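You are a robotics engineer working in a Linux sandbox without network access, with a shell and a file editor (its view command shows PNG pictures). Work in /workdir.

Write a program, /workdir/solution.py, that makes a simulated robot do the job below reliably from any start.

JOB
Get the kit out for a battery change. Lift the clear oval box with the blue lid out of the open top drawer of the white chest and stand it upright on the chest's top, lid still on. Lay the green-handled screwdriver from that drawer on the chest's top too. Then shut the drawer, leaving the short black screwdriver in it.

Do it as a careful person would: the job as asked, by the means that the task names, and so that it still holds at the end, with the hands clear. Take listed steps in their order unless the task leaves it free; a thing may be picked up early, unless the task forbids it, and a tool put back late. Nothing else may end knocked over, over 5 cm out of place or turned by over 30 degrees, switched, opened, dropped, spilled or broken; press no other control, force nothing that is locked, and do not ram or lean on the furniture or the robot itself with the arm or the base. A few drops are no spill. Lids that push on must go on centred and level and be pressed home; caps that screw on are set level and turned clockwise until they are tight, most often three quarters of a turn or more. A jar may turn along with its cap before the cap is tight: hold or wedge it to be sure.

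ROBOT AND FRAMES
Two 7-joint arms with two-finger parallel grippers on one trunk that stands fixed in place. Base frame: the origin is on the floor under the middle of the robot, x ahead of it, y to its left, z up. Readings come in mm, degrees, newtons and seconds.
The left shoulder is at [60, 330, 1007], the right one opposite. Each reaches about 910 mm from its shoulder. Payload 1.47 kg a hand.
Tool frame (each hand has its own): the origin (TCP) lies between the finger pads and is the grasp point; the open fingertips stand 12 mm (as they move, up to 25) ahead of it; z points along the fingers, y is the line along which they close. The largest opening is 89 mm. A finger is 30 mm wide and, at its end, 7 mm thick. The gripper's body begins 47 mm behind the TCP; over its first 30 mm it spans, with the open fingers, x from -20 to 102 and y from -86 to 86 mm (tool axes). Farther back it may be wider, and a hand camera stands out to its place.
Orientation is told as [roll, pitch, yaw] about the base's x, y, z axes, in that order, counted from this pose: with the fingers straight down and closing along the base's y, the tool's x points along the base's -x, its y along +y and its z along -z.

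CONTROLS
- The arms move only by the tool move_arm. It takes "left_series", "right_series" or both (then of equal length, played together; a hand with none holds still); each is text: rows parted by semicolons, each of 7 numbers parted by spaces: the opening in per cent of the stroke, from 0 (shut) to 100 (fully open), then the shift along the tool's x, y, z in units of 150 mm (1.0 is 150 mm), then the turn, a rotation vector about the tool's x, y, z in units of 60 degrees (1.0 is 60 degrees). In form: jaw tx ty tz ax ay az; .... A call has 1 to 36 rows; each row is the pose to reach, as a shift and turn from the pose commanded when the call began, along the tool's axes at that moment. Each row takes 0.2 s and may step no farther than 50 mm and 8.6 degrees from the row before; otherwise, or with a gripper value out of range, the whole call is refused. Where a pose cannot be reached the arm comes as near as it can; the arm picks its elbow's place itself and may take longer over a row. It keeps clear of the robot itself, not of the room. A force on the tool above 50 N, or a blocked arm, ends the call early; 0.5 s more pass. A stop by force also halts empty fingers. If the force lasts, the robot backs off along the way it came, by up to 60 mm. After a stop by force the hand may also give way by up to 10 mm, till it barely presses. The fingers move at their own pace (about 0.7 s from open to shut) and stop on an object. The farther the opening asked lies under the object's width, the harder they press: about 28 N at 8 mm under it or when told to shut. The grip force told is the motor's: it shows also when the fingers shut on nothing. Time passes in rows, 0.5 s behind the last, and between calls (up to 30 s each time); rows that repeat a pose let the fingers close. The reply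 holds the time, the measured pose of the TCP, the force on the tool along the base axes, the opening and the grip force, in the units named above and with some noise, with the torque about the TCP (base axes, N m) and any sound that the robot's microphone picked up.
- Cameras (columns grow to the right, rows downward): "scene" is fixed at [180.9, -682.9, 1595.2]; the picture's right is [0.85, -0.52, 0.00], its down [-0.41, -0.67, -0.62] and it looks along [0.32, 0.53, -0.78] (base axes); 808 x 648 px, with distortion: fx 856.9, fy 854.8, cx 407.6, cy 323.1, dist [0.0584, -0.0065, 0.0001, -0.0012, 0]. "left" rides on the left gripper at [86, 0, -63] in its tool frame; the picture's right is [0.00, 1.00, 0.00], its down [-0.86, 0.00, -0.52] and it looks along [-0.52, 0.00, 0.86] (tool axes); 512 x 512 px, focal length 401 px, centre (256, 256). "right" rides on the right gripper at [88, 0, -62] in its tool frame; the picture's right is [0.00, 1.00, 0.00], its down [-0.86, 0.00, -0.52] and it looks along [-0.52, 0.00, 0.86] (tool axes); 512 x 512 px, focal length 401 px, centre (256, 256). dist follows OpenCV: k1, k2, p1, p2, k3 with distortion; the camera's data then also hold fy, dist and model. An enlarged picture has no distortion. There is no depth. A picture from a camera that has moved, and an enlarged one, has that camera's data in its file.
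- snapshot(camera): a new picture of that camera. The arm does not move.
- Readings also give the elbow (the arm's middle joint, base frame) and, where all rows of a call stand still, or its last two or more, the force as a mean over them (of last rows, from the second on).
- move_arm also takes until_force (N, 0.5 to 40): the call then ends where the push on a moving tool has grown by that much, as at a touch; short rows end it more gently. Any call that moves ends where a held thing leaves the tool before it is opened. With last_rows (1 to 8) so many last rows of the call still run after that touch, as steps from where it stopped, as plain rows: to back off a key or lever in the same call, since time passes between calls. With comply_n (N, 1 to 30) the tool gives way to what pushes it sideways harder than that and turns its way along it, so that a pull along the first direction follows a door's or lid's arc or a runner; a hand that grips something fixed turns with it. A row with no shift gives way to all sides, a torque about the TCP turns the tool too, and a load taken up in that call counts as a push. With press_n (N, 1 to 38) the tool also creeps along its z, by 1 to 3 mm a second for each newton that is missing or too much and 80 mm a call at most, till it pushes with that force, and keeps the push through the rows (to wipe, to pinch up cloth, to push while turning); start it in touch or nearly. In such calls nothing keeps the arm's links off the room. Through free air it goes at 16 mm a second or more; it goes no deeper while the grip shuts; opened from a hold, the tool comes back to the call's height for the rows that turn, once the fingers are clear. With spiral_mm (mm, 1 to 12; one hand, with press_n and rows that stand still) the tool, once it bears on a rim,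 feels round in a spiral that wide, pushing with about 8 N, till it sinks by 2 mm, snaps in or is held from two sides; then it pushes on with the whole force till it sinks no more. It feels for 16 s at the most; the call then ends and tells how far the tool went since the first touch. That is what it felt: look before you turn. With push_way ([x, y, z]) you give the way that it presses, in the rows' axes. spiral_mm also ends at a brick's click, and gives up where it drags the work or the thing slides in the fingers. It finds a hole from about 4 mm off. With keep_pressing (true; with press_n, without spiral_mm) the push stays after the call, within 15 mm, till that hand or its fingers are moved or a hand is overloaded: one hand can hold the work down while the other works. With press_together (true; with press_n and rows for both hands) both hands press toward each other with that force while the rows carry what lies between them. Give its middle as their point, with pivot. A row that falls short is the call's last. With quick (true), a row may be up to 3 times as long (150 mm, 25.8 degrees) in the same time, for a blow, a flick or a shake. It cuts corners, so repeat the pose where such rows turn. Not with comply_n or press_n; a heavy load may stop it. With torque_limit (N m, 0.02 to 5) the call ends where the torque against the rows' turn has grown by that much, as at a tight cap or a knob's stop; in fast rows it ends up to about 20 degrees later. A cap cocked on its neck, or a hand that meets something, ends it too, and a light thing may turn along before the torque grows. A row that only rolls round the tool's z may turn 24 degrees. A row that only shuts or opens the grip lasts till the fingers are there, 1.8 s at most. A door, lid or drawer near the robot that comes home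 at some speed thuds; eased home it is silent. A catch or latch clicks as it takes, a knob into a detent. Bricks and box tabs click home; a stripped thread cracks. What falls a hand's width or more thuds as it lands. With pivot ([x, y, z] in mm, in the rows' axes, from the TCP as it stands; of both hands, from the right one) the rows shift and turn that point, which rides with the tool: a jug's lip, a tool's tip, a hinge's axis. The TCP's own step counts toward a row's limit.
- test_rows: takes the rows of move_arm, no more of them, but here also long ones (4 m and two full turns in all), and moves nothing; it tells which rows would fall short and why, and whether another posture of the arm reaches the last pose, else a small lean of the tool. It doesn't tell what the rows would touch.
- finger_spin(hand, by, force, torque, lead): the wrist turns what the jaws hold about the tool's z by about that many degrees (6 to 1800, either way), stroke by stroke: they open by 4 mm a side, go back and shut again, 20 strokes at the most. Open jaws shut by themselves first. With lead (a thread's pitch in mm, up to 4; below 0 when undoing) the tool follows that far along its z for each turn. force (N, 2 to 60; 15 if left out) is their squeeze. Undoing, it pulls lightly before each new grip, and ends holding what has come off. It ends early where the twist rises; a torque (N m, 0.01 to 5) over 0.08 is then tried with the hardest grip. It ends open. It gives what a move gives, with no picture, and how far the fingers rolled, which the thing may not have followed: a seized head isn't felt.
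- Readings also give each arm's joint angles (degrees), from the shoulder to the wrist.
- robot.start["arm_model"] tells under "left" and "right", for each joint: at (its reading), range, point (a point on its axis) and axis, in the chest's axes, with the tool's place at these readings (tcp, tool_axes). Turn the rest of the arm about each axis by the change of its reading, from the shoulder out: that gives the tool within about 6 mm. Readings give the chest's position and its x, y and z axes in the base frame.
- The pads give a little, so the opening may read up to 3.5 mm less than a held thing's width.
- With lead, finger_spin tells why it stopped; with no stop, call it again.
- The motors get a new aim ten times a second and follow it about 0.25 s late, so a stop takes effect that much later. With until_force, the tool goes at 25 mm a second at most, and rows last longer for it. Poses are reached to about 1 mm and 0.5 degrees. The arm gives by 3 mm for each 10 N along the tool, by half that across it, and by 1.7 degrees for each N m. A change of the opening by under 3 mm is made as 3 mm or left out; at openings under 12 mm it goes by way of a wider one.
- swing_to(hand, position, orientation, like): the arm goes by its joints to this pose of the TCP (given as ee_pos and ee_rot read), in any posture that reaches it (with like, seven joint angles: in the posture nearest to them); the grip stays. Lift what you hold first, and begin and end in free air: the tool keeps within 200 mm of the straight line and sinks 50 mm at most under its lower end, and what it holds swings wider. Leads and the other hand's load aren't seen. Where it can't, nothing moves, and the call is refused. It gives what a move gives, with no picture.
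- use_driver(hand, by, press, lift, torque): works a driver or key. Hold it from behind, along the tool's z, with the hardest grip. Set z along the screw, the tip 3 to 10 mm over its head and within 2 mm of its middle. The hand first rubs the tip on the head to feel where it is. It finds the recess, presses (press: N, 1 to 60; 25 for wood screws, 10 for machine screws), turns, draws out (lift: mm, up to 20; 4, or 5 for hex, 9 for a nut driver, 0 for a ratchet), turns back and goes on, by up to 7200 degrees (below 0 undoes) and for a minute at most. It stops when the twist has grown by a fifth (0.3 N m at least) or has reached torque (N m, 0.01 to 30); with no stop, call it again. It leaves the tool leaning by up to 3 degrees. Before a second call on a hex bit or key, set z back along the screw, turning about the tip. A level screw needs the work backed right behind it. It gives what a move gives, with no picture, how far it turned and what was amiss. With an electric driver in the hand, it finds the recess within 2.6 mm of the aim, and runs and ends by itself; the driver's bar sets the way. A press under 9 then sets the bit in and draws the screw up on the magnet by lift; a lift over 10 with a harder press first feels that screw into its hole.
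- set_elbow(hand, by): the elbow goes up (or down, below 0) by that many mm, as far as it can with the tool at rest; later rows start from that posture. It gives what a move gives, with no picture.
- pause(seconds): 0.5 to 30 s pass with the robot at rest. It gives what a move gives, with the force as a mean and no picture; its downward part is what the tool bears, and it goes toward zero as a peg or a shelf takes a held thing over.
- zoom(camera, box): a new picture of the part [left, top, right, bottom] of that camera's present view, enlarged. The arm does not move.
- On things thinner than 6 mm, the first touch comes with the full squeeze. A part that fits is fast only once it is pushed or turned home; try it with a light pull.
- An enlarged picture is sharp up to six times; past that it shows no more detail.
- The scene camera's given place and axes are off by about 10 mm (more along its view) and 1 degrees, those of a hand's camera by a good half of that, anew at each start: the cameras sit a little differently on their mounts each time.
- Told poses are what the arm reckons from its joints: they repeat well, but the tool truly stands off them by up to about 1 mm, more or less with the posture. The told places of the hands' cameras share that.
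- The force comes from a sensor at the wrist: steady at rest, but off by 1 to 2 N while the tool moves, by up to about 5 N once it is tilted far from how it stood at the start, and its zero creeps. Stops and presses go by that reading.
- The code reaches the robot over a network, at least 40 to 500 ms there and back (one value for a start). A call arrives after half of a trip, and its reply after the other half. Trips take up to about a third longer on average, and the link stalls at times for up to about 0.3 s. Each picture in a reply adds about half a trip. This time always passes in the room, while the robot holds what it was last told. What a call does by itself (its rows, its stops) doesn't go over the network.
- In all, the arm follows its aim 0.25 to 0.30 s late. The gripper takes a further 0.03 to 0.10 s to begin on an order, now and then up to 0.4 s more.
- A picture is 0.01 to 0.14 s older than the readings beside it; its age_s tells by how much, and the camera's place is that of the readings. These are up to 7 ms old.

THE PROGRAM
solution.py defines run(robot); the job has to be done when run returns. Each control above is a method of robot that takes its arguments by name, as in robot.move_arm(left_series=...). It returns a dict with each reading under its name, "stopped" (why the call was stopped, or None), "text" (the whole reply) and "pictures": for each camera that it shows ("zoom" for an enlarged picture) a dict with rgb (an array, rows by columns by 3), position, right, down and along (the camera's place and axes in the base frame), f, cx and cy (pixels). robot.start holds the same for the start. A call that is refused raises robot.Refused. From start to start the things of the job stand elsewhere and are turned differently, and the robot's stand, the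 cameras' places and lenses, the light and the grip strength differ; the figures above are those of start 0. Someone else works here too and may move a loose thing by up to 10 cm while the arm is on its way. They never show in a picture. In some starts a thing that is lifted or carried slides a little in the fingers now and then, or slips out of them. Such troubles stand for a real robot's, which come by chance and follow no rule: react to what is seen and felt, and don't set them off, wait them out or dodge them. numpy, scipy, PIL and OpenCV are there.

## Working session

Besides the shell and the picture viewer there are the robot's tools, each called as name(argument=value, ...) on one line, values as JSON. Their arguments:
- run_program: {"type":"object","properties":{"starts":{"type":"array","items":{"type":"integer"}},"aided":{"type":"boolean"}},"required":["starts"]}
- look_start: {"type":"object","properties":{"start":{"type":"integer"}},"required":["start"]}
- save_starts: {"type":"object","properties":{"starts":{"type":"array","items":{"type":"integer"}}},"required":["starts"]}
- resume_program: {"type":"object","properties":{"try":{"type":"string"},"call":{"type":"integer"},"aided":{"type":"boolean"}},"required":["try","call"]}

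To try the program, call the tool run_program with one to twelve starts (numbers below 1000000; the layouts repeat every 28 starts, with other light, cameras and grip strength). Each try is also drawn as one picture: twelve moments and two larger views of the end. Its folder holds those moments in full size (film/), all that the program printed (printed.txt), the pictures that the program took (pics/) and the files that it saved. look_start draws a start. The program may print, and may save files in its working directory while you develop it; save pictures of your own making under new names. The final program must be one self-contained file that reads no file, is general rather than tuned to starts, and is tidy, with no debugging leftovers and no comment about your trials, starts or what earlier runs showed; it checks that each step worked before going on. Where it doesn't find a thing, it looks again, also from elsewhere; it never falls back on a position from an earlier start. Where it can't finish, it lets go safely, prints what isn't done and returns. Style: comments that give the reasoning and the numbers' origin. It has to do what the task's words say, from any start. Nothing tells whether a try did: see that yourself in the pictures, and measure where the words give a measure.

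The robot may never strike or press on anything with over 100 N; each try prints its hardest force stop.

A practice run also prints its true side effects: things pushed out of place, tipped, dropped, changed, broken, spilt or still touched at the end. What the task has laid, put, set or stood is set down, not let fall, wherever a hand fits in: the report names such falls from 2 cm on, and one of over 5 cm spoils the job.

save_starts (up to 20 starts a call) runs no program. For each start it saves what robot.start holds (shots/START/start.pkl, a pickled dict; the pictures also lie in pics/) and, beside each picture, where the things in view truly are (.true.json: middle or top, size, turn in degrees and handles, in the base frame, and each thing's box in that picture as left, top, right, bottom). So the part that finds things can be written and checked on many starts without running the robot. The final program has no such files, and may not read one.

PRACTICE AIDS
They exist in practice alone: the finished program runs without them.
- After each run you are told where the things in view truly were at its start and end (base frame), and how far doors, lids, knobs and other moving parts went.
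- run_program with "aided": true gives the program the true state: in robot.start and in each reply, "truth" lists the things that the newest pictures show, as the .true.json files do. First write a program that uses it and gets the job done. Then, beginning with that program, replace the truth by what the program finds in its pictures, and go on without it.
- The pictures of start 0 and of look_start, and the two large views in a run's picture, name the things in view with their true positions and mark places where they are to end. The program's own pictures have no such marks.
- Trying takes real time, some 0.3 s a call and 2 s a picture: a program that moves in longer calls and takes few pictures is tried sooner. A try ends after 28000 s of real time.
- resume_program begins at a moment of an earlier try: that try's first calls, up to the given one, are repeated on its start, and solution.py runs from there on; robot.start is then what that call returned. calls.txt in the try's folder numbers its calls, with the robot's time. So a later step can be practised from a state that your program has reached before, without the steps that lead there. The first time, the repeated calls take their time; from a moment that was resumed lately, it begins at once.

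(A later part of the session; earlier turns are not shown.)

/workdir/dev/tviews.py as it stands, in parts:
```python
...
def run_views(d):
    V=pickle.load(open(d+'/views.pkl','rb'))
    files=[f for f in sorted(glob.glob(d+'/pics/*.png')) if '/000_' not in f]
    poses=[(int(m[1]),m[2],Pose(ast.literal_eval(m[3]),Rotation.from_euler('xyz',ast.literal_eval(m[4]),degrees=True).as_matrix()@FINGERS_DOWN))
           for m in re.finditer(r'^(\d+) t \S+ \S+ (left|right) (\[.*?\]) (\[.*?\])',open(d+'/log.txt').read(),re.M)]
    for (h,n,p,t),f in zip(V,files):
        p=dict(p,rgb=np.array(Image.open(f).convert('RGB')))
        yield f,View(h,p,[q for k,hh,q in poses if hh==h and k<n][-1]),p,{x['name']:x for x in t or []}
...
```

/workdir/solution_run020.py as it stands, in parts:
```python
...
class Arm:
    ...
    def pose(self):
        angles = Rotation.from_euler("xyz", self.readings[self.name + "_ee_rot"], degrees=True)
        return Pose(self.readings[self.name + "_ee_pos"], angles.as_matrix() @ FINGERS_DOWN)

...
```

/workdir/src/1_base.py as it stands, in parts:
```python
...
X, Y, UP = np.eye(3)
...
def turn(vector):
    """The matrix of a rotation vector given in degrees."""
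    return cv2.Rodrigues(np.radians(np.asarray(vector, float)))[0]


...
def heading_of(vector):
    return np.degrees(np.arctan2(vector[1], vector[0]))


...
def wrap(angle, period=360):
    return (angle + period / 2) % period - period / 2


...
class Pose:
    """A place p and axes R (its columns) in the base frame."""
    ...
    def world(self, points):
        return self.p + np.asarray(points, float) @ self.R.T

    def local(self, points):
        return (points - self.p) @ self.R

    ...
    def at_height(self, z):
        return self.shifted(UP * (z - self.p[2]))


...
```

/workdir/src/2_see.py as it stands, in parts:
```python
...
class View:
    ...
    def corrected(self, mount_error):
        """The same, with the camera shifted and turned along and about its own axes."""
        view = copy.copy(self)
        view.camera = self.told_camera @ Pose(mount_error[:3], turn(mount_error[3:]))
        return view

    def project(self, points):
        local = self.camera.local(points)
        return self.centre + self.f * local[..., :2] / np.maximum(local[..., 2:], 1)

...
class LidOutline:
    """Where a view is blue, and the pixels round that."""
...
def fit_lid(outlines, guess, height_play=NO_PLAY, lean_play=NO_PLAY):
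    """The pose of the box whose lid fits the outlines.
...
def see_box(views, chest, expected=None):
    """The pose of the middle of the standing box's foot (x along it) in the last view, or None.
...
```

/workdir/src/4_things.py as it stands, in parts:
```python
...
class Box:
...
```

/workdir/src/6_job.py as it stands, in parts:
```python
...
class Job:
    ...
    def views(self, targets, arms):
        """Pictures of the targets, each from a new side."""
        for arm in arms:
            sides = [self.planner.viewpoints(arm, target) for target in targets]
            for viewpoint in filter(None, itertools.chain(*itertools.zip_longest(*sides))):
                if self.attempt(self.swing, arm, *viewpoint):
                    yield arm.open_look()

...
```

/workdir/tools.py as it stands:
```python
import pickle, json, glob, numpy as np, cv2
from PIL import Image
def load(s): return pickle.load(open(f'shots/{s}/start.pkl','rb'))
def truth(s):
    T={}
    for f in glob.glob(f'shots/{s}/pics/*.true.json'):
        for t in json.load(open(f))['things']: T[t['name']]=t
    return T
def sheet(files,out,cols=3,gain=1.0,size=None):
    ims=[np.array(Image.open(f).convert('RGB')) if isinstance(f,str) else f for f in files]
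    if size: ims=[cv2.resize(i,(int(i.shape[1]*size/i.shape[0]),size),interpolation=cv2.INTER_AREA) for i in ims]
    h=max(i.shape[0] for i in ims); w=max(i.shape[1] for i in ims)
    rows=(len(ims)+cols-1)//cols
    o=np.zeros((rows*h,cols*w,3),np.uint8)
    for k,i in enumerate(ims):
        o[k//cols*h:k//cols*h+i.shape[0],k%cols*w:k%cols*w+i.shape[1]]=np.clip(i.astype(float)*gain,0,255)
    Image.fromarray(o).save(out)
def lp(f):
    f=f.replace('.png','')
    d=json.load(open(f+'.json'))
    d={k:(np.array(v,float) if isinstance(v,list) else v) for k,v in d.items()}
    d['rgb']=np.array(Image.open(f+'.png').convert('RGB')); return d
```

```bash
cd /workdir && sed -n 30,75p runs/025_start54/log.txt | cut -c1-190; echo; tail -26 runs/025_start44/log.txt | cut -c1-170; ls runs/025_start44/pics | grep png | tail -12; ls runs/025_start54/pics | grep png | tr '\n' ' '
```

```text
26 transfer/take/g/look_closer/look left []
  >> look_closer [554.3 175.9 425. ] 47.7 (0.6s)
27 t 72.5 carry/creep/go left [506.4, 191.9, 572.1] [0.0, 0.2, 49.6] F [0.1, 0.0, -1.0] w 7.6 27.9 [  16   52    1  119   -2    9 -112]  
28 t 73.8 transfer/carry/go left [505.9, 190.9, 622.2] [0.0, 0.4, 49.6] F [-0.7, 0.3, 0.0] w 0.0 22.9 [  15   43    2  124   -3   13 -111] stopped in row 4 (left hand): the held thing left t
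29 t 75.5 attempt/transfer/set_jaws left [505.7, 191.2, 622.2] [-0.1, 0.4, 49.6] F [-0.4, 0.2, -0.1] w 31.9 0.1 [  15   43    2  124   -3   13 -111]  
30 t 77.1 attempt/withdraw/go left [505.3, 191.0, 650.1] [-0.1, 0.4, 49.6] F [-0.4, 0.3, 0.2] w 31.9 0.1 [  15   38    2  126   -3   16 -111]  
31 t 80.6 attempt/withdraw/go left [505.9, 191.9, 800.1] [-0.1, 0.4, 49.6] F [-0.3, 0.4, -0.1] w 31.9 0.1 [  12   15    5  129   -2   36 -112]  
32 t 82.2 locate/open_look/set_jaws left [505.9, 191.7, 800.2] [-0.1, 0.4, 49.6] F [-0.4, 0.4, -0.2] w 88.3 0.2 [  12   15    5  129   -2   36 -112]  
33 bring_out/g/locate/open_look/look left []
34 t 87.8 views/attempt/swing/swing left [521.2, 153.8, 810.6] [-0.1, 16.9, -115.5] F [0.2, 0.1, -0.1] w 88.3 0.0 [ 34  19  -8 122 -22  42 108]  
35 g/locate/views/open_look/look left []
  >> locate ('the oval box', '[510.9 189.9 425. ] 39.7') (7.8s)
  >> plan_transfer ('left', 28, 0, 63, array([  0. , -46.5, 120.6]), array([ 0.,  0., -1.]), '[ 53. -60. 603.] 105.0') (0.1s)
36 t 90.2 take/come_near/swing/swing left [542.6, 152.4, 800.1] [0.0, 0.0, -140.2] F [-0.5, 0.3, 0.2] w 88.3 0.0 [ 20  22   0 118   0  40  60]  
37 t 93.1 take/come_near/go left [542.2, 152.2, 647.2] [-0.1, 0.0, -140.2] F [-0.2, 0.3, 0.0] w 31.6 0.1 [ 20  43   0 115   0  22  60]  
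38 t 96.9 come_near/creep/go left [540.2, 154.6, 574.3] [0.1, 0.1, -140.5] F [-0.3, 0.3, -0.2] w 31.6 0.1 [ 20  55   0 110   0  15  59]  
39 transfer/take/g/look_closer/look left []
  >> look_closer [510.6 188.7 425. ] 39.1 (0.5s)
40 t 98.3 take/creep/go left [540.1, 152.5, 566.0] [0.1, 0.1, -141.0] F [-0.4, 0.2, 0.0] w 31.6 0.0 [ 20  57   0 109   0  14  59]  
41 t 103.6 transfer/take/touch left [540.2, 152.4, 546.4] [0.1, 0.1, -141.0] F [-0.4, 0.3, 0.4] w 31.6 0.1 [ 20  60   0 106   0  13  59] stopped in row 23 (left hand): TOUCH 
42 t 105.2 transfer/take/set_jaws left [540.8, 151.7, 548.1] [0.2, 0.2, -141.0] F [-0.5, 0.3, 3.4] w 7.6 28.0 [ 20  60   0 107   0  13  59]  
43 transfer/take/g/look_closer/look left []
44 t 106.7 put_back/lower/touch left [540.4, 152.2, 548.3] [0.2, 0.1, -141.0] F [0.0, -0.1, 1.3] w 7.6 27.7 [ 20  60   0 107   0  13  59] stopped in row 3 (left hand): TOUCH 
45 t 108.1 attempt/transfer/set_jaws left [539.8, 152.6, 548.1] [0.2, 0.1, -141.0] F [0.1, 0.3, 0.1] w 32.4 0.0 [ 20  60   0 107   0  13  59]  
46 t 109.8 attempt/withdraw/go left [539.6, 152.6, 576.5] [-0.1, 0.0, -141.0] F [-0.1, 0.2, 0.0] w 32.4 0.2 [ 21  55   0 110   0  16  59]  
47 t 114.4 attempt/withdraw/go left [540.3, 152.9, 799.9] [0.3, 0.2, -141.0] F [-0.4, 0.5, 0.1] w 32.4 0.0 [ 21  21  -1 119   1  39  59]  
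48 t 116.0 locate/open_look/set_jaws left [539.9, 153.1, 799.6] [0.3, 0.2, -141.0] F [-0.4, 0.4, 0.1] w 88.8 0.1 [ 21  21  -1 119   1  39  59]  
49 bring_out/g/locate/open_look/look left []
50 t 118.3 views/attempt/swing/swing left [520.8, 154.3, 809.8] [0.2, 16.9, -115.3] F [0.5, 0.1, -0.4] w 88.8 0.1 [ 34  18  -8 122 -22  42 108]  
51 g/locate/views/open_look/look left []
52 t 121.0 views/attempt/swing/swing left [645.4, 31.6, 961.6] [-0.1, 6.1, -67.1] F [-0.7, 0.1, 0.0] w 88.8 0.2 [ 31  49  -5  46   0  90 140]  
53 g/locate/views/open_look/look left []
54 t 126.8 views/attempt/swing/swing left [485.7, 85.2, 810.1] [0.1, 17.0, 64.8] F [-0.5, 0.4, 0.2] w 88.8 0.0 [  14   18   10  123   21   42 -107]  
55 g/locate/views/open_look/look left []
  >> locate ('the oval box', '[512.4 190.3 425. ] 38.5') (12.2s)
  >> plan_transfer ('left', 8, np.int64(0), 13, array([  0. ,  46.5, 120.6]), array([ 0.,  0., -1.]), '[ 53. -60. 603.] -90.0') (0.1s)
56 t 128.7 take/come_near/swing/swing left [485.0, 225.0, 800.1] [-0.1, 0.1, 38.3] F [-0.4, 0.1, -0.2] w 88.8 0.1 [  10   10    4  135   -1   34 -127]  
57 t 131.6 take/come_near/go left [485.3, 225.3, 647.1] [0.1, 0.1, 38.3] F [-0.3, 0.2, 0.0] w 31.9 0.1 [  13   36    1  132   -2   12 -126]  
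58 t 135.4 come_near/creep/go left [484.2, 226.9, 574.5] [0.1, 0.1, 38.8] F [-0.2, 0.1, -0.2] w 31.9 0.1 [  13   50    0  126   -3    5 -125]  
59 transfer/take/g/look_closer/look left []
  >> look_closer [511.1 190.9 425. ] 38.6 (0.7s)
60 t 136.8 take/creep/go left [482.0, 227.1, 565.2] [-0.1, -0.5, 38.8] F [-0.2, 0.1, 0.2] w 31.9 0.1 [  14   51    0  126   -4    3 -124]  
61 t 142.1 transfer/take/touch left [481.7, 227.2, 546.2] [-0.2, -0.5, 38.8] F [-0.2, 0.9, 1.8] w 31.6 0.1 [  14   55    0  124   -4    1 -124] stopped in row 24 (left hand): TOUCH 
62 t 143.8 transfer/take/set_jaws left [481.8, 226.8, 547.1] [-0.2, -0.5, 38.8] F [-0.8, -1.0, 2.5] w 7.9 28.0 [  13   55    0  124   -4    1 -124]  
63 transfer/take/g/look_closer/look left []
  >> look_closer [510.4 191.3 425. ] 38.2 (0.8s)

81 t 214.2 come_near/creep/go left [386.5, 165.0, 586.6] [0.0, -19.8, -44.5] F [-0.1, 0.2, -0.3] w 0.0 22.6 [ 53  47 -19 134 142  24  36]  
82 t 216.2 push/creep/go left [392.4, 158.3, 560.6] [0.0, -19.8, -44.4] F [0.0, 0.4, 0.0] w 0.0 22.9 [ 54  53 -19 130 144  26  37]  
83 t 224.1 attempt/push/touch left [493.0, 58.8, 559.6] [-0.2, -19.5, -44.1] F [-3.8, 1.5, 0.5] w 0.0 23.3 [ 43  60  -4 103 117   6  60]  
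84 t 232.2 attempt/push/touch left [597.5, -44.2, 560.5] [0.0, -19.8, -44.5] F [-2.9, 1.5, -1.0] w 0.0 22.5 [ 51  74 -16  79  65  16 123]  
85 t 233.2 attempt/push/touch left [600.3, -46.6, 560.7] [0.1, -19.8, -44.5] F [-3.4, 1.4, -0.8] w 0.0 23.3 [ 51  75 -17  78  65  16 124]  
86 t 238.0 attempt/push/touch left [618.6, -61.8, 562.8] [0.1, -19.9, -44.4] F [-0.6, 1.0, 0.9] w 0.0 22.6 [ 52  78 -20  72  61  20 130] stopped in row 20 (left hand): TO
87 t 239.9 <genexpr>/attempt/push left [583.0, -27.1, 562.7] [0.1, -20.1, -44.4] F [0.1, 0.1, -0.1] w 0.0 23.1 [ 49  70 -12  85  68  11 116]  
88 t 241.8 attempt/withdraw/go left [575.6, -20.2, 588.8] [0.1, -20.1, -44.4] F [0.4, 0.0, 0.2] w 0.0 23.3 [ 49  65 -12  91  69  11 115]  
89 t 246.3 attempt/withdraw/go left [575.1, -20.3, 799.8] [0.1, -20.0, -44.5] F [0.1, 0.2, -0.2] w 0.0 22.9 [ 65  37 -33 108  49  27 135]  
90 t 248.3 locate/open_look/set_jaws left [575.4, -20.3, 800.2] [0.1, -20.1, -44.4] F [0.1, 0.0, 0.0] w 88.8 0.0 [ 65  37 -33 108  49  27 135]  
91 bring_out/g/locate/open_look/look left []
  >> locate ('the oval box', '[ 778.3 -155.4  603. ] 149.0') (2.5s)
92 bring_out/g/locate/open_look/look left []
93 t 251.5 views/attempt/swing/swing left [612.8, 9.6, 800.3] [-0.1, 5.9, -70.9] F [0.5, -0.1, 0.0] w 88.8 0.0 [ 32  47  -1  74  -4  63 142]  
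94 g/locate/views/open_look/look left []
95 t 258.4 views/attempt/swing/swing left [540.8, -87.4, 799.5] [0.2, 5.9, -0.7] F [0.4, 0.2, -0.1] w 88.8 0.1 [  38   47    2   75    2   62 -142]  
96 g/locate/views/open_look/look left []
97 t 263.6 views/attempt/swing/swing left [634.5, -91.1, 813.5] [0.3, 26.0, 174.3] F [0.0, 0.3, -0.2] w 88.8 0.0 [ 46  45 -10  87 -16  28  47]  
98 g/locate/views/open_look/look left []
99 t 267.9 views/attempt/swing/swing left [485.1, -160.8, 799.4] [0.0, -4.1, 24.1] F [0.1, 0.2, 0.2] w 88.8 0.0 [  50   45    1   80   -6   54 -102]  
100 g/locate/views/open_look/look left []
101 t 274.2 attempt/swing/park/swing left [319.5, 269.9, 899.4] [0.1, -0.2, -55.0] F [0.0, -0.1, -0.2] w 88.8 0.1 [ 13 -38   0 161   0  56 138]  
102 t 277.5 views/attempt/swing/swing right [731.3, -205.2, 976.2] [0.0, 17.2, 103.8] F [0.2, 0.0, 0.9] w 88.8 0.1 [ 18  51  -3  41 -14  88  93]  
103 g/locate/views/open_look/look right []
  >> locate ('the green screwdriver', '[ 697.8 -337.6  612. ] 135.0') (25.7s)
104 t 281.3 park/swing right [320.2, -270.2, 899.7] [-0.2, -0.1, 54.9] F [-0.2, 0.2, 1.3] w 88.8 0.1 [ 12 -38   1 161   1  56 137]  
081_right.png
086_right.png
098_right.png
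099_right.png
102_right.png
119_left.png
120_left.png
122_left.png
124_left.png
127_left.png
129_left.png
133_right.png
000_left.png 000_right.png 000_scene.png 007_left.png 008_right.png 011_right.png 014_right.png 018_left.png 021_left.png 022_left.png 025_left.png 031_left.png 036_left.png 045_left.png 048_left.png 053_left.png 059_left.png 067_left.png 069_left.png 071_left.png 074_left.png 079_left.png 084_left.png 095_left.png 096_left.png 098_left.png 106_right.png 111_right.png 122_right.png 123_right.png 125_right.png 142_left.png 143_left.png 
```

```bash
cd /workdir && cat > dev/t16.py <<'EOF'
# after-grip looks: the tool's pose tells where the box is
import sys; sys.path.insert(0,'dev')
from tviews import *
ims=[]; E={'before':[],'after':[]}; miss={'before':0,'after':0}; rng=np.random.default_rng(1)
for d in sorted(glob.glob('runs/01[5789]_*')+glob.glob('runs/02[2-9]_*')):
    if not os.path.exists(d+'/views.pkl') or '018_start127' in d: continue
    R=list(run_views(d))
    for (f0,v0,p0,_),(f,v,p,T) in zip(R,R[1:]):
        if not('take' in p['who'] and 'take' in p0['who'] and 540<v.tool.p[2]<550 and v.tool.R[2,2]<-0.999): continue
        v=v.corrected(p['mount']); v0=v0.corrected(p['mount']); o=LidOutline(v); side=np.sign(o.pixels[:,0].mean()-256)
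        side=np.sign(o.blue[:,256:].sum()*1.0-o.blue[:,:256].sum())
        e=Pose(v.tool.world([0,side*46.5,0]),turn(UP*heading_of(v.tool.R[:,0]))).at_height(425)
        e=fit_lid([LidOutline(v0)],e)
        for st,w,ff in (('before',v0,f0),('after',v,f)):
            g=e if st=='after' else e@Pose([*rng.normal(0,4,2),0],turn(UP*rng.normal(0,2)))
            s=see_box([w],None,g)
            if not s: miss[st]+=1; continue
            x=np.append(e.local(s.p)[:2],wrap(heading_of(s.R[:,0])-heading_of(e.R[:,0]),180)); E[st].append(x)
            if np.abs(x).max()>5:
                print(st,ff,x); im=np.clip(w.rgb*1.6,0,255).astype(np.uint8).copy(); oo=LidOutline(w)
                for q in w.project(w.camera.p+oo.rays*100): cv2.circle(im,(int(q[0]),int(q[1])),1,(255,255,0),-1)
                for pose,c in((e,(0,255,0)),(s,(255,0,0))):
                    for q in w.project(pose.world(Box.outline[1::2])): cv2.circle(im,(int(q[0]),int(q[1])),3,c,-1)
                ims.append(im)
for k,e in E.items(): e=np.array(e); print(k,len(e),'miss',miss[k],'mean',e.mean(0),'sd',e.std(0),'max',np.abs(e).max(0))
if ims: sheet(ims[-8:],'/tmp/a.png',4,size=350)
EOF
python3 dev/t16.py
```

```text
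after runs/024_start26/pics/075_right.png [10.7  9.9 17.4]
after runs/025_start48/pics/036_right.png [-2.3 -4.4  5.3]
after runs/025_start54/pics/059_left.png [ -7.6 -11.7 -10.4]
before 57 miss 2 mean [0. 0. 0.] sd [0. 0. 0.] max [0. 0. 0.]
after 50 miss 9 mean [ 0.   0.3 -0.4] sd [2.1 2.9 3.4] max [10.7 11.7 17.4]/workdir/dev/t16.py:10: RuntimeWarning: Mean of empty slice.
  v=v.corrected(p['mount']); v0=v0.corrected(p['mount']); o=LidOutline(v); side=np.sign(o.pixels[:,0].mean()-256)
numpy/_core/_methods.py:144: RuntimeWarning: invalid value encountered in scalar divide
  ret = ret.dtype.type(ret / rcount)
```

View /tmp/a.png

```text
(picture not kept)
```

```bash
cd /workdir && wc -l src/*.py && cat src/1_base.py && cat src/2*.py
```

```text
  202 src/1_base.py
  375 src/2_see.py
  190 src/3_arm.py
   75 src/4_things.py
  242 src/5_plan.py
  289 src/6_job.py
 1373 total
"""Get the battery kit out of the chest's top drawer, then shut the drawer.

1. Both hand cameras survey the chest. Fitting its edges gives its place and,
   with it, how each camera sits on its mount.
2. The box is wider than the jaws open, so it is pinched by the raised rim of
   its lid, halfway along a long side, and stood on the chest's top.
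3. The green screwdriver is taken by its handle and laid beside the box. If it
   lies too close to a board for the jaws, it is first raked into the open.
4. Shut fingers push the drawer home by its front.

Every move is first played through on a model of the arms and the furniture.
Each thing is looked at again just before it is gripped and after it is let
go, and a step that has not worked is begun again from a fresh look.

Lengths are in mm, angles in degrees and forces in newtons.
"""
import copy
import functools
import itertools
from collections import namedtuple

import cv2
import numpy as np
from scipy.optimize import least_squares
from scipy.spatial.transform import Rotation

# The chest, as measured in pictures and by touch, in its own frame: the origin
# is on the floor under the middle of its top and x points out of its front.
BOARD = 18                      # thickness of every board
TOP_X, TOP_Y, TOP_Z = 185, 240, 603     # the top's half sizes and its height
FRONT_Y, FRONT_Z = 238, (401, 583)      # drawer front; shut, it is flush with the top
TRAY_X, TRAY_Y = (-180, 149), 185       # the inside of the shut drawer
TRAY_Z = (425, 532)                     # its floor and the top of its walls
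STROKE = 300                    # how far the drawer comes out
WALL_GAP = 8                    # the room's walls run behind it and along its -y side

# The things, measured likewise.
BOX_HEIGHT = 102                # with the lid
LID_RADIUS, LID_STRAIGHT = 50.2, 43.5   # half round ends, this far from its middle
LID_THICK = 10
RIM_WIDTH, RIM_HEIGHT = 7.5, 6
HANDLE_HALF, HANDLE_RADIUS = 39, 9
NECK_AT, TIP_AT = 20, 131       # from the middle of the green handle

JAW_STROKE = 89
X, Y, UP = np.eye(3)
FINGERS_DOWN = np.diag([-1.0, 1.0, -1.0])


class Setback(Exception):
    """A step has not worked; it may be tried again after a fresh look."""


# ---------------------------------------------------------------- geometry

def turn(vector):
    """The matrix of a rotation vector given in degrees."""
    return cv2.Rodrigues(np.radians(np.asarray(vector, float)))[0]


def turn_vector(matrix):
    return Rotation.from_matrix(matrix).as_rotvec(degrees=True)


def heading_of(vector):
    return np.degrees(np.arctan2(vector[1], vector[0]))


def lean_of(pose):
    """The angle between a pose's z axis and that of its frame."""
    return np.degrees(np.arctan2(length(pose.R[:2, 2]), pose.R[2, 2]))


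def wrap(angle, period=360):
    return (angle + period / 2) % period - period / 2


def length(vectors):
    return np.linalg.norm(vectors, axis=-1)


def unit(vectors):
    return vectors / length(vectors)[..., None]


class Pose:
    """A place p and axes R (its columns) in the base frame."""

    def __init__(self, p, R):
        self.p, self.R = np.asarray(p, float), R

    def __matmul__(self, other):
        return Pose(self.world(other.p), self.R @ other.R)

    def inverse(self):
        return Pose(-self.p @ self.R, self.R.T)

    def world(self, points):
        return self.p + np.asarray(points, float) @ self.R.T

    def local(self, points):
        return (points - self.p) @ self.R

    def shifted(self, by):
        return Pose(self.p + by, self.R)

    def at_height(self, z):
        return self.shifted(UP * (z - self.p[2]))


def line(start, end, step, degrees=6.0):
    """Evenly spaced poses after start, up to and including end."""
    shift, spin = end.p - start.p, turn_vector(end.R @ start.R.T)
    count = int(max(length(shift) / step, length(spin) / degrees)) + 1
    return [Pose(start.p + share * shift, turn(share * spin) @ start.R)
            for share in np.arange(1, count + 1) / count]


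def polyline(corners, step, degrees=6.0):
    return [pose for a, b in zip(corners, corners[1:]) for pose in line(a, b, step, degrees)]


def outside_oval(points):
    """How far points, in the lid's frame, lie outside its outline."""
    along = np.maximum(np.abs(points[..., 0]) - LID_STRAIGHT, 0)
    return np.hypot(along, points[..., 1]) - LID_RADIUS


def outside_blocks(points, blocks):
    """Signed distance from each point to the nearest block (x, y, z ranges)."""
    beyond = np.maximum(blocks[:, :, 0] - points[:, None], points[:, None] - blocks[:, :, 1])
    return (length(np.maximum(beyond, 0)) + np.minimum(beyond.max(axis=2), 0)).min(axis=1)


class Chest:
    """Where the chest stands, and how far out its top drawer is."""

    def __init__(self, x, y, heading, out):
        self.numbers = np.array([x, y, heading, out], float)
        self.frame = Pose((x, y, 0), turn(UP * heading))
        self.out = out

    def with_drawer(self, out):
        return Chest(*self.numbers[:3], out)

    def drawer_middle(self):
        """The middle of the part of the drawer that is open to the sky."""
        return self.frame.world([(TOP_X + TRAY_X[1] + self.out) / 2, 0, np.mean(TRAY_Z)])

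    def boards(self):
        back, front = np.add(TRAY_X, self.out)
        face, side = TOP_X + self.out, TRAY_Y + BOARD
        body = (-TOP_X, TOP_X - BOARD)
        return np.array([
            [(-TOP_X, TOP_X), (-TOP_Y, TOP_Y), (TOP_Z - BOARD, TOP_Z)],
            [body, (TOP_Y - BOARD, TOP_Y), (0, TOP_Z)],
            [body, (-TOP_Y, BOARD - TOP_Y), (0, TOP_Z)],
            [(face - BOARD, face), (-FRONT_Y, FRONT_Y), FRONT_Z],
            [(back, face), (TRAY_Y, side), TRAY_Z],
            [(back, face), (-side, -TRAY_Y), TRAY_Z],
            [(front, face), (-side, side), TRAY_Z],
            [(back - BOARD, back), (-side, side), TRAY_Z],
            [(back, face), (-side, side), (TRAY_Z[0] - BOARD, TRAY_Z[0])]], float)

    def fittings(self):
        """The drawer's bow handle, and its lock with the pin behind it."""
        face = TOP_X + self.out
        return np.array([[(face, face + 40), (-60, 60), (482, 502)],
                         [(face - 65, face + 8), (-205, -175), (545, 577)]], float)

    def from_walls(self, points):
        local = self.frame.local(points)
        return np.minimum(local[:, 0] + TOP_X, local[:, 1] + TOP_Y) + WALL_GAP

    def edges(self):
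        """Points along the edges that show in pictures, and their directions."""
        front, face = TRAY_X[1] + self.out, TOP_X + self.out
        across = [(TOP_X, TOP_Y, TOP_Z), (TOP_X, TOP_Y, TOP_Z - BOARD),
                  (face, FRONT_Y, FRONT_Z[0]), (face, FRONT_Y, FRONT_Z[1]),
                  (face - BOARD, FRONT_Y, FRONT_Z[1]), (front, TRAY_Y, TRAY_Z[1])]
        ends = [[(x, -y, z), (x, y, z)] for x, y, z in across]
        for side in (-1, 1):
            ends.append([(x, side * TOP_Y, TOP_Z) for x in (-TOP_X, TOP_X)])
            ends.append([(face, side * FRONT_Y, z) for z in FRONT_Z])
            for y in (TRAY_Y, TRAY_Y + BOARD):
                ends.append([(x, side * y, TRAY_Z[1]) for x in (front - 260, front)])
        ends = np.array(ends, float)
        shares = np.linspace(0.05, 0.95, 16)[:, None]
        runs = ends[:, 1] - ends[:, 0]
        points = ends[:, :1] + shares * runs[:, None]
        return points.reshape(-1, 3), np.repeat(unit(runs), len(shares), axis=0)

    def in_sight(self, points, eye):
        """Which points no board hides from the eye."""
        points = self.frame.local(points)[:, None]
        way = self.frame.local(eye) - points + 1e-9
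        boards = self.boards() + [0.5, -0.5]        # a board must not hide its own edges
        a, b = (boards[:, :, 0] - points) / way, (boards[:, :, 1] - points) / way
        enter, leave = np.minimum(a, b).max(axis=2), np.maximum(a, b).min(axis=2)
        return ~((enter < leave) & (leave > 0) & (enter < 1)).any(axis=1)


# ------------------------------------------------------------------ seeing

NO_PLAY = 0.01      # pins a number in a fit


class View:
    """A hand camera's picture, with the poses of that camera and of the tool."""

    def __init__(self, hand, picture, tool):
        self.hand, self.rgb, self.tool = hand, picture["rgb"], tool
        axes = np.column_stack([picture[key] for key in ("right", "down", "along")])
        self.camera = self.told_camera = Pose(picture["position"], axes)
        self.f, self.centre = picture["f"], np.array([picture["cx"], picture["cy"]])

    def corrected(self, mount_error):
        """The same, with the camera shifted and turned along and about its own axes."""
        view = copy.copy(self)
        view.camera = self.told_camera @ Pose(mount_error[:3], turn(mount_error[3:]))
        return view

    def project(self, points):
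        local = self.camera.local(points)
        return self.centre + self.f * local[..., :2] / np.maximum(local[..., 2:], 1)

    def rays(self, pixels):
        flat = (pixels - self.centre) / self.f
        return np.concatenate([flat, np.ones_like(flat[..., :1])], axis=-1) @ self.camera.R.T

    def on_level(self, pixels, z):
        rays = self.rays(pixels)
        return self.camera.p + rays * (z - self.camera.p[2]) / np.minimum(rays[..., 2:], -0.01)

    def shows(self, pixels):
        """In the picture, and off its lower corners, where the open fingers stand."""
        share = pixels / self.rgb.shape[1::-1]
        fingers = (share[..., 1] > 0.6) & (np.abs(share[..., 0] - 0.5) > 0.24)
        return (np.abs(share - 0.5) < 0.48).all(axis=-1) & ~fingers

    def contrast(self):
        """Log colours: a step in them is the same in bright and in dim light."""
        return cv2.GaussianBlur(np.log(self.rgb.astype(np.float32) + 15), (0, 0), 0.8)

    def tint(self, channel):
        """The share by which one colour channel exceeds both others."""
        smooth = cv2.GaussianBlur(self.rgb.astype(np.float32), (0, 0), 1.0)
        others = np.delete(smooth, channel, axis=2).max(axis=2)
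        return (smooth[..., channel] - others) / (smooth[..., channel] + 15)


def sample(image, pixels):
    table = pixels.reshape(len(pixels), -1, 2).astype(np.float32)
    values = cv2.remap(image, table, None, cv2.INTER_LINEAR, borderMode=cv2.BORDER_REPLICATE)
    return values.reshape(pixels.shape[:-1] + image.shape[2:])


def grid(xs, ys, z=0.0):
    """Points with x along the first index and y along the second."""
    return np.stack(np.broadcast_arrays(xs[:, None], ys[None, :], z), axis=-1)


def blobs(mask, least):
    """Outlines of the mask's patches of at least that many pixels, largest first."""
    mask = cv2.morphologyEx(mask.astype(np.uint8), cv2.MORPH_OPEN, np.ones((3, 3), np.uint8))
    mask = cv2.morphologyEx(mask, cv2.MORPH_CLOSE, np.ones((5, 5), np.uint8))
    outlines = cv2.findContours(mask, cv2.RETR_EXTERNAL, cv2.CHAIN_APPROX_NONE)[0]
    outlines = sorted(outlines, key=cv2.contourArea, reverse=True)
    return [outline[:, 0] for outline in outlines if cv2.contourArea(outline) >= least]


def level_slopes(view, points):
    """The picture's colour steps along both axes of a level grid of points."""
    pixels = view.project(points)
    flat = cv2.GaussianBlur(sample(view.contrast(), pixels), (0, 0), 1.0)
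    return [slope * view.shows(pixels)[..., None] for slope in np.gradient(flat, axis=(0, 1))]


def search_chest(views):
    """The chest's rough place, sought all over the arms' reach."""
    cell = 5.0
    span = np.arange(-750, 750, cell)
    middle = np.array([550.0, 0, 0])

    # A level edge keeps its direction on any level plane, so the strongest
    # directions there give the heading but for quarter turns.
    votes = np.zeros(90)
    for view in views:
        dx, dy = level_slopes(view, middle + grid(span, span, TOP_Z))
        angles = np.round(np.degrees(np.arctan2(dy, dx))).astype(int) % 90
        votes += np.bincount(angles.ravel(), np.minimum(dx ** 2 + dy ** 2, 0.01).ravel(), 90)
    votes = sum(np.roll(votes, k) * (3 - abs(k)) for k in range(-2, 3))
    peaks = [a for a in np.argsort(-votes) if votes[a] >= max(votes[a - 1], votes[(a + 1) % 90])]

    points, directions = Chest(0, 0, 0, STROKE).edges()
    best_score, best = -np.inf, None
    for heading in np.add.outer(peaks[:2], [0, 90, 180, 270]).ravel():
        frame = Pose(middle, turn(UP * heading))
        score = np.zeros((len(span), len(span)), np.float32)
        for view, z in itertools.product(views, (TOP_Z, FRONT_Z[1], TRAY_Z[1])):
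            steps = [length(s) for s in level_slopes(view, frame.world(grid(span, span, z)))]
            for axis in (0, 1):
                # Capped, so that the floor's black lines count no more than a pale edge.
                evidence = np.clip(steps[1 - axis] - 2 * steps[axis], 0, 0.04)
                for point in points[(points[:, 2] == z) & (directions[:, axis] == 1)]:
                    score += np.roll(evidence, -np.round(point[:2] / cell).astype(int), (0, 1))
        if score.max() > best_score:
            i, j = np.unravel_index(score.argmax(), score.shape)
            best_score = score.max()
            best = Chest(*frame.world([span[i], span[j], 0])[:2], heading, STROKE)
    return best


class EdgeProbe:
    """A picture's colour steps across the chest's edges, up to 36 pixels to either side."""

    def __init__(self, view, chest):
        points, directions = chest.edges()
        places = chest.frame.world(points)
        pixels = view.project(places)
        along = unit(view.project(chest.frame.world(points + directions)) - pixels + 1e-9)
        normals = along[:, ::-1] * [1, -1]
        offsets = np.arange(-37.5, 37.6, 0.5)
        patches = (pixels[:, None, None] + offsets[:, None, None] * normals[:, None, None]
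                   + np.arange(-7, 8)[:, None] * along[:, None, None])
        profiles = sample(view.contrast(), patches).mean(axis=2)
        steps = length(profiles[:, 4:] - profiles[:, :-4])
        self.which = np.flatnonzero(view.shows(pixels) & chest.in_sight(places, view.camera.p))
        # Only a step's peak counts, and only as far as it stands out of the grain.
        grain = np.median(steps[self.which]) if len(self.which) else 0
        steps = np.maximum(steps - 2.5 * grain, 0)
        peaks = steps[:, 1:-1] >= np.maximum(steps[:, 2:], steps[:, :-2])
        self.pixels, self.normals = pixels[self.which], normals[self.which]
        self.offsets, self.steps = offsets[3:-3], (steps[:, 1:-1] * peaks)[self.which]

    def predict(self, view, places):
        """The offsets at which the edge points would show if they stood at these places."""
        return ((view.project(places[self.which]) - self.pixels) * self.normals).sum(axis=1)

    def match(self, expected, within):
        """Which edge points have a step near the offset expected, and the steps' offsets."""
        steps = self.steps * (np.abs(self.offsets - np.reshape(expected, (-1, 1))) <= within)
        return steps.max(axis=1) > 0, self.offsets[steps.argmax(axis=1)]

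    def align(self, view, chest):
        """The offsets for the small shift and turn that brings the most edges onto steps.

        All are tried, as a board's two edges are easily taken for each other.
        """
        places = chest.frame.world(chest.edges()[0])
        spin = np.cross(UP, places - chest.drawer_middle()) * np.radians(1)
        slopes = np.array([self.predict(view, places + move) for move in (X, Y, UP, spin)])
        aside = np.arange(-26, 27, 2)
        trials = np.array(list(itertools.product(
            aside, aside, np.arange(-15, 16, 5), np.arange(-2.1, 2.2, 0.7))))
        bell = np.exp(-np.subtract.outer(self.offsets, self.offsets) ** 2 / 8)
        evidence = (np.minimum(self.steps, 0.25)[:, None] * bell).max(axis=2)
        score = np.zeros(len(trials))
        for slope, row in zip(slopes.T, evidence):
            score += np.interp(trials @ slope, self.offsets, row, 0, 0)
        return trials[score.argmax()] @ slopes


def edge_agreement(views, chest):
    """The share of the chest's edge points that show where they should."""
    found = np.concatenate([EdgeProbe(view, chest).match(0, 1.5)[0] for view in views])
    return found.sum() / max(len(found), 50)


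def see_fingertips(views):
    """The places and pixels of the open fingertips' far inner corners in a hand's first view."""
    # The black fingers stay dark in all of a hand's pictures, while what is behind them changes.
    brightest = np.max([view.contrast().max(axis=2) for view in views], axis=0)
    view, span = views[0], np.arange(-70, 71.0)
    shifts = grid(span, span)[..., :2]
    places, pixels = [], []
    for side in (-1, 1):
        corner = np.array([-16, side * 45, 12])
        edges = [corner + way * far for way in (X, -UP) for far in range(4, 25, 2)]
        inward = np.array([-2 * side, 0])
        score = sum(sample(brightest, pixel + shifts + inward)
                    - sample(brightest, pixel + shifts - inward)
                    for pixel in view.project(view.tool.world(edges)))
        places.append(view.tool.world(corner))
        pixels.append(view.project(places[-1]) + shifts.reshape(-1, 2)[score.argmax()])
    return np.array(places), np.array(pixels)


def fit_chest(views, chest):
    """Refine the chest's place together with the errors of both cameras' mounts.

    The chest far off and the fingertips close by tell a mount's turn from its shift.
    """
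    spread = np.tile([6, 6, 9, 0.6, 0.6, 0.6], 2)       # as the robot's data give them
    hands = [[view for view in views if view.hand == hand] for hand in ("left", "right")]
    tips = [(views.index(own[0]), *see_fingertips(own)) for own in hands if len(own) > 1]

    def unpack(numbers):
        errors = {"left": numbers[4:10], "right": numbers[10:]}
        return Chest(*numbers[:4]), errors, [view.corrected(errors[view.hand]) for view in views]

    def misfit(numbers, probes, matches, wide):
        trial, _, corrected = unpack(numbers)
        places = trial.frame.world(trial.edges()[0])
        gaps = np.concatenate([(probe.predict(view, places) - offsets)[found] for
                               view, probe, (found, offsets) in zip(corrected, probes, matches)])
        tip_gaps = np.ravel([corrected[i].project(at) - pixels for i, at, pixels in tips])
        # Wide gaps are false matches, and weigh no more for being wider.
        return np.concatenate([wide * np.tanh(gaps / wide), 2 * tip_gaps, numbers[4:] / spread,
                               (numbers[:4] - chest.numbers) / 20])

    numbers = np.concatenate([chest.numbers, np.zeros(12)])
    told = unpack(numbers)[2]
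    probes = [EdgeProbe(view, chest) for view in told]
    aligned = [probe.align(view, chest) for view, probe in zip(told, probes)]
    matches = [probe.match(offsets, 3) for probe, offsets in zip(probes, aligned)]
    for wide in (20, 3, 2):
        numbers = least_squares(misfit, numbers, args=(probes, matches, wide), x_scale="jac").x
        fitted, errors, corrected = unpack(numbers)
        probes = [EdgeProbe(view, fitted) for view in corrected]
        matches = [probe.match(0, 3) for probe in probes]
    return fitted, errors, edge_agreement(corrected, fitted)


def supports(chest, point):
    """Whether the chest's top, or the drawer's floor, lies under the point."""
    x, y, z = chest.frame.local(point)
    if z > TRAY_Z[1]:
        return abs(x) < TOP_X and abs(y) < TOP_Y
    return TRAY_X[0] < x - chest.out < TRAY_X[1] and abs(y) < TRAY_Y


class LidOutline:
    """Where a view is blue, and the pixels round that."""

    def __init__(self, view):
        # The lid's tint is 0.55 and more, that of the drawer's lilac lining under 0.25.
        self.view, self.blue = view, (view.tint(2) > 0.42).astype(np.uint8)
        self.pixels = np.concatenate([np.empty((0, 2)), *blobs(self.blue, 300)])[::3]
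        inside = (self.pixels > 3) & (self.pixels < np.array(self.blue.shape[::-1]) - 4)
        self.rays = view.rays(self.pixels[inside.all(axis=1)])

    def hits(self, pose):
        """Where its rays meet the levels of the lid's two edges, in the frame of such a box."""
        levels = BOX_HEIGHT - np.array([1.0, LID_THICK])[:, None, None]     # the upper is rounded
        eye, ways = pose.local(self.view.camera.p), self.rays @ pose.R
        return eye + ways * (levels - eye[2]) / np.minimum(ways[:, 2:], -0.01)

    def gaps(self, pose):
        """How far its pixels lie outside the lid of such a box."""
        return outside_oval(self.hits(pose)).min(axis=0)

    def agreement(self, pose):
        """The share of the lid that shows as it would; 0 if the pose is refuted or left open."""
        gaps = self.gaps(pose)
        fits = np.abs(gaps) < 2.5
        # It takes 30 mm each of a straight side and of a round end to fix its place and turn.
        bands = np.unique((np.abs(self.hits(pose)[0, fits, 0]) - LID_STRAIGHT) // 5)
        if (gaps > 3).mean() > 0.02 or min((bands < 0).sum(), (bands >= 0).sum()) < 6:
            return 0
        face = grid(np.arange(-90, 91, 10), np.arange(-45, 46, 10), BOX_HEIGHT)
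        spots = self.view.project(pose.world(face[outside_oval(face) < 0]))
        return min((sample(self.blue, spots) * self.view.shows(spots)).mean(), fits.mean())


def fit_lid(outlines, guess, height_play=NO_PLAY, lean_play=NO_PLAY):
    """The pose of the box whose lid fits the outlines.

    Leaving the guess's height or lean by its play weighs as much as one ill-fitting pixel.
    """
    def pose_of(numbers):
        return guess @ Pose(numbers[:3], turn(numbers[3:]))

    def misfit(numbers, scale):
        # Blue can end inside the outline, where something hides the lid, but not outside it.
        gaps = np.concatenate([outline.gaps(pose_of(numbers)) for outline in outlines]) / scale
        return np.append(np.where(gaps > 0, gaps, np.tanh(gaps)),
                         numbers[2:5] / (height_play, lean_play, lean_play))

    numbers = np.zeros(6)
    for scale in (8.0, 1.5):
        numbers = least_squares(misfit, numbers, args=(scale,), max_nfev=30).x
    return pose_of(numbers)


def see_box(views, chest, expected=None):
    """The pose of the middle of the standing box's foot (x along it) in the last view, or None.

    Most of the lid must show, or a toppled box could pass; where it is
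    expected, a glimpse will do. In the drawer it may lean on a screwdriver,
    which only a second view from elsewhere tells.
    """
    view, outline = views[-1], LidOutline(views[-1])
    if len(outline.rays) < 30:
        return None
    if expected:
        pose = fit_lid([outline], expected)
        return pose if outline.agreement(pose) > 0.15 else None
    earlier = [LidOutline(other) for other in views if length(other.camera.p - view.camera.p) > 90]
    second = [other for other in earlier if len(other.rays) > 70][-1:]      # half an outline
    found = []
    for level in (TOP_Z, TRAY_Z[0]) if second else (TOP_Z,):
        patch = view.on_level(outline.pixels, level + BOX_HEIGHT)[:, :2].astype(np.float32)
        middle, _, angle = cv2.minAreaRect(patch)
        for heading in angle + np.arange(0, 180, 45):
            guess, used = Pose((*middle, level), turn(UP * heading)), [outline, *second]
            pose = fit_lid(used, guess, height_play=2, lean_play=5 if second else NO_PLAY)
            # Within the fit's errors of 8 mm and 5 degrees, it stands flat.
            rise = pose.p[2] - level
            if abs(rise) < 8 and lean_of(pose) < 5:
                used, pose = [outline], fit_lid([outline], guess)
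            if (-8 < rise < 2 * HANDLE_RADIUS + 8 and supports(chest, pose.p)
                    and outline.agreement(pose) > 0.6 and used[-1].agreement(pose) > 0.3):
                found.append(pose)
    return max(found, key=outline.agreement, default=None)


def tip_evidence(view, pose):
    """How much, from 0 to 2, speaks for the tip lying on the +x side of a handle at that pose."""
    # The shaft shows as a ridge, light or dark, right behind the handle.
    strip = grid(HANDLE_HALF + np.arange(5, 24), np.arange(-7, 7.1, 0.5))
    pixels = view.project(pose.world(strip))
    grey = cv2.blur(sample(view.contrast(), pixels).mean(axis=2), (1, 3))
    left, right = grey[:, 7:-7] - grey[:, :-14], grey[:, 7:-7] - grey[:, 14:]
    ridge = np.sqrt(np.maximum(left * right, 0)).max(axis=1) * view.shows(pixels[:, 14])
    # The handle's neck, on the same side, shows as a notch in its outline.
    waist = grid(NECK_AT + np.arange(-12, 13), np.arange(-14, 14, 0.25))
    tint = sample(view.tint(1), view.project(pose.world(waist)))
    green = tint > np.percentile(tint, 85) / 2
    width = (28 - (green.argmax(axis=1) + green[:, ::-1].argmax(axis=1)) / 4) * green.any(axis=1)
    filled = np.minimum(np.maximum.accumulate(width), np.maximum.accumulate(width[::-1])[::-1])
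    # The ridge stands out by about 0.3 and the notch is 1.6 mm deep on average.
    # Both are capped, so that a glint elsewhere can't outvote the other sign.
    return np.tanh(np.median(ridge) / 0.1) + np.tanh(np.mean(filled - width))


def see_driver(views, chest, expected=None):
    """The pose of the middle of the green handle (x toward the tip) in the last view, or None.

    Where it is expected, the view may leave it in doubt which way round it lies.
    """
    view = views[-1]
    # The handle's tint is about 0.35, but shade and glare pale parts of it to
    # 0.1, as much as a green cast gives the white boards. So it is outlined at
    # several tints, and the outline that comes nearest to its size is taken.
    tint = view.tint(1)
    best_misfit, best = 1, None
    for outline in (found for least in (0.2, 0.14, 0.08) for found in blobs(tint > least, 120)):
        patch = cv2.fillPoly(np.zeros(tint.shape, np.uint8), [outline], 1) > 0
        if np.percentile(tint[patch], 75) < 0.17:
            continue
        for level in (TRAY_Z[0], TOP_Z):
            if view.camera.p[2] < level + 50:
                continue
            points = view.on_level(np.argwhere(patch)[:, ::-1], level + HANDLE_RADIUS)
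            axis = np.linalg.eigh(np.cov(points[:, :2].T))[1][:, 1]
            rough = Pose(points.mean(axis=0), turn(UP * heading_of(axis)))
            low, high = np.percentile(rough.local(points), [0.3, 99.7], axis=0)
            middle = rough.world((low + high) / 2)
            # Only on the level where it lies does the whole handle come out at its
            # true size. Seen at a slant, its end faces and its flank add to that.
            eye = rough.local(view.camera.p)
            size = np.array([2 * HANDLE_HALF + 10 * abs(eye[0] / eye[2]),
                             2 * HANDLE_RADIUS * np.hypot(1, eye[1] / eye[2])])
            misfit = length(((high - low)[:2] - size) / (10, 6))
            if (misfit < best_misfit and supports(chest, middle)
                    and chest.in_sight(middle[None], view.camera.p)[0]):
                best_misfit, best = misfit, Pose(middle, rough.R)
    if not best:
        return None
    reverse = Pose(best.p, turn(UP * 180) @ best.R)
    lead = tip_evidence(view, best) - tip_evidence(view, reverse)
    if abs(lead) < 0.6 and not expected:
        return None
    return best if lead > 0 else reverse
```

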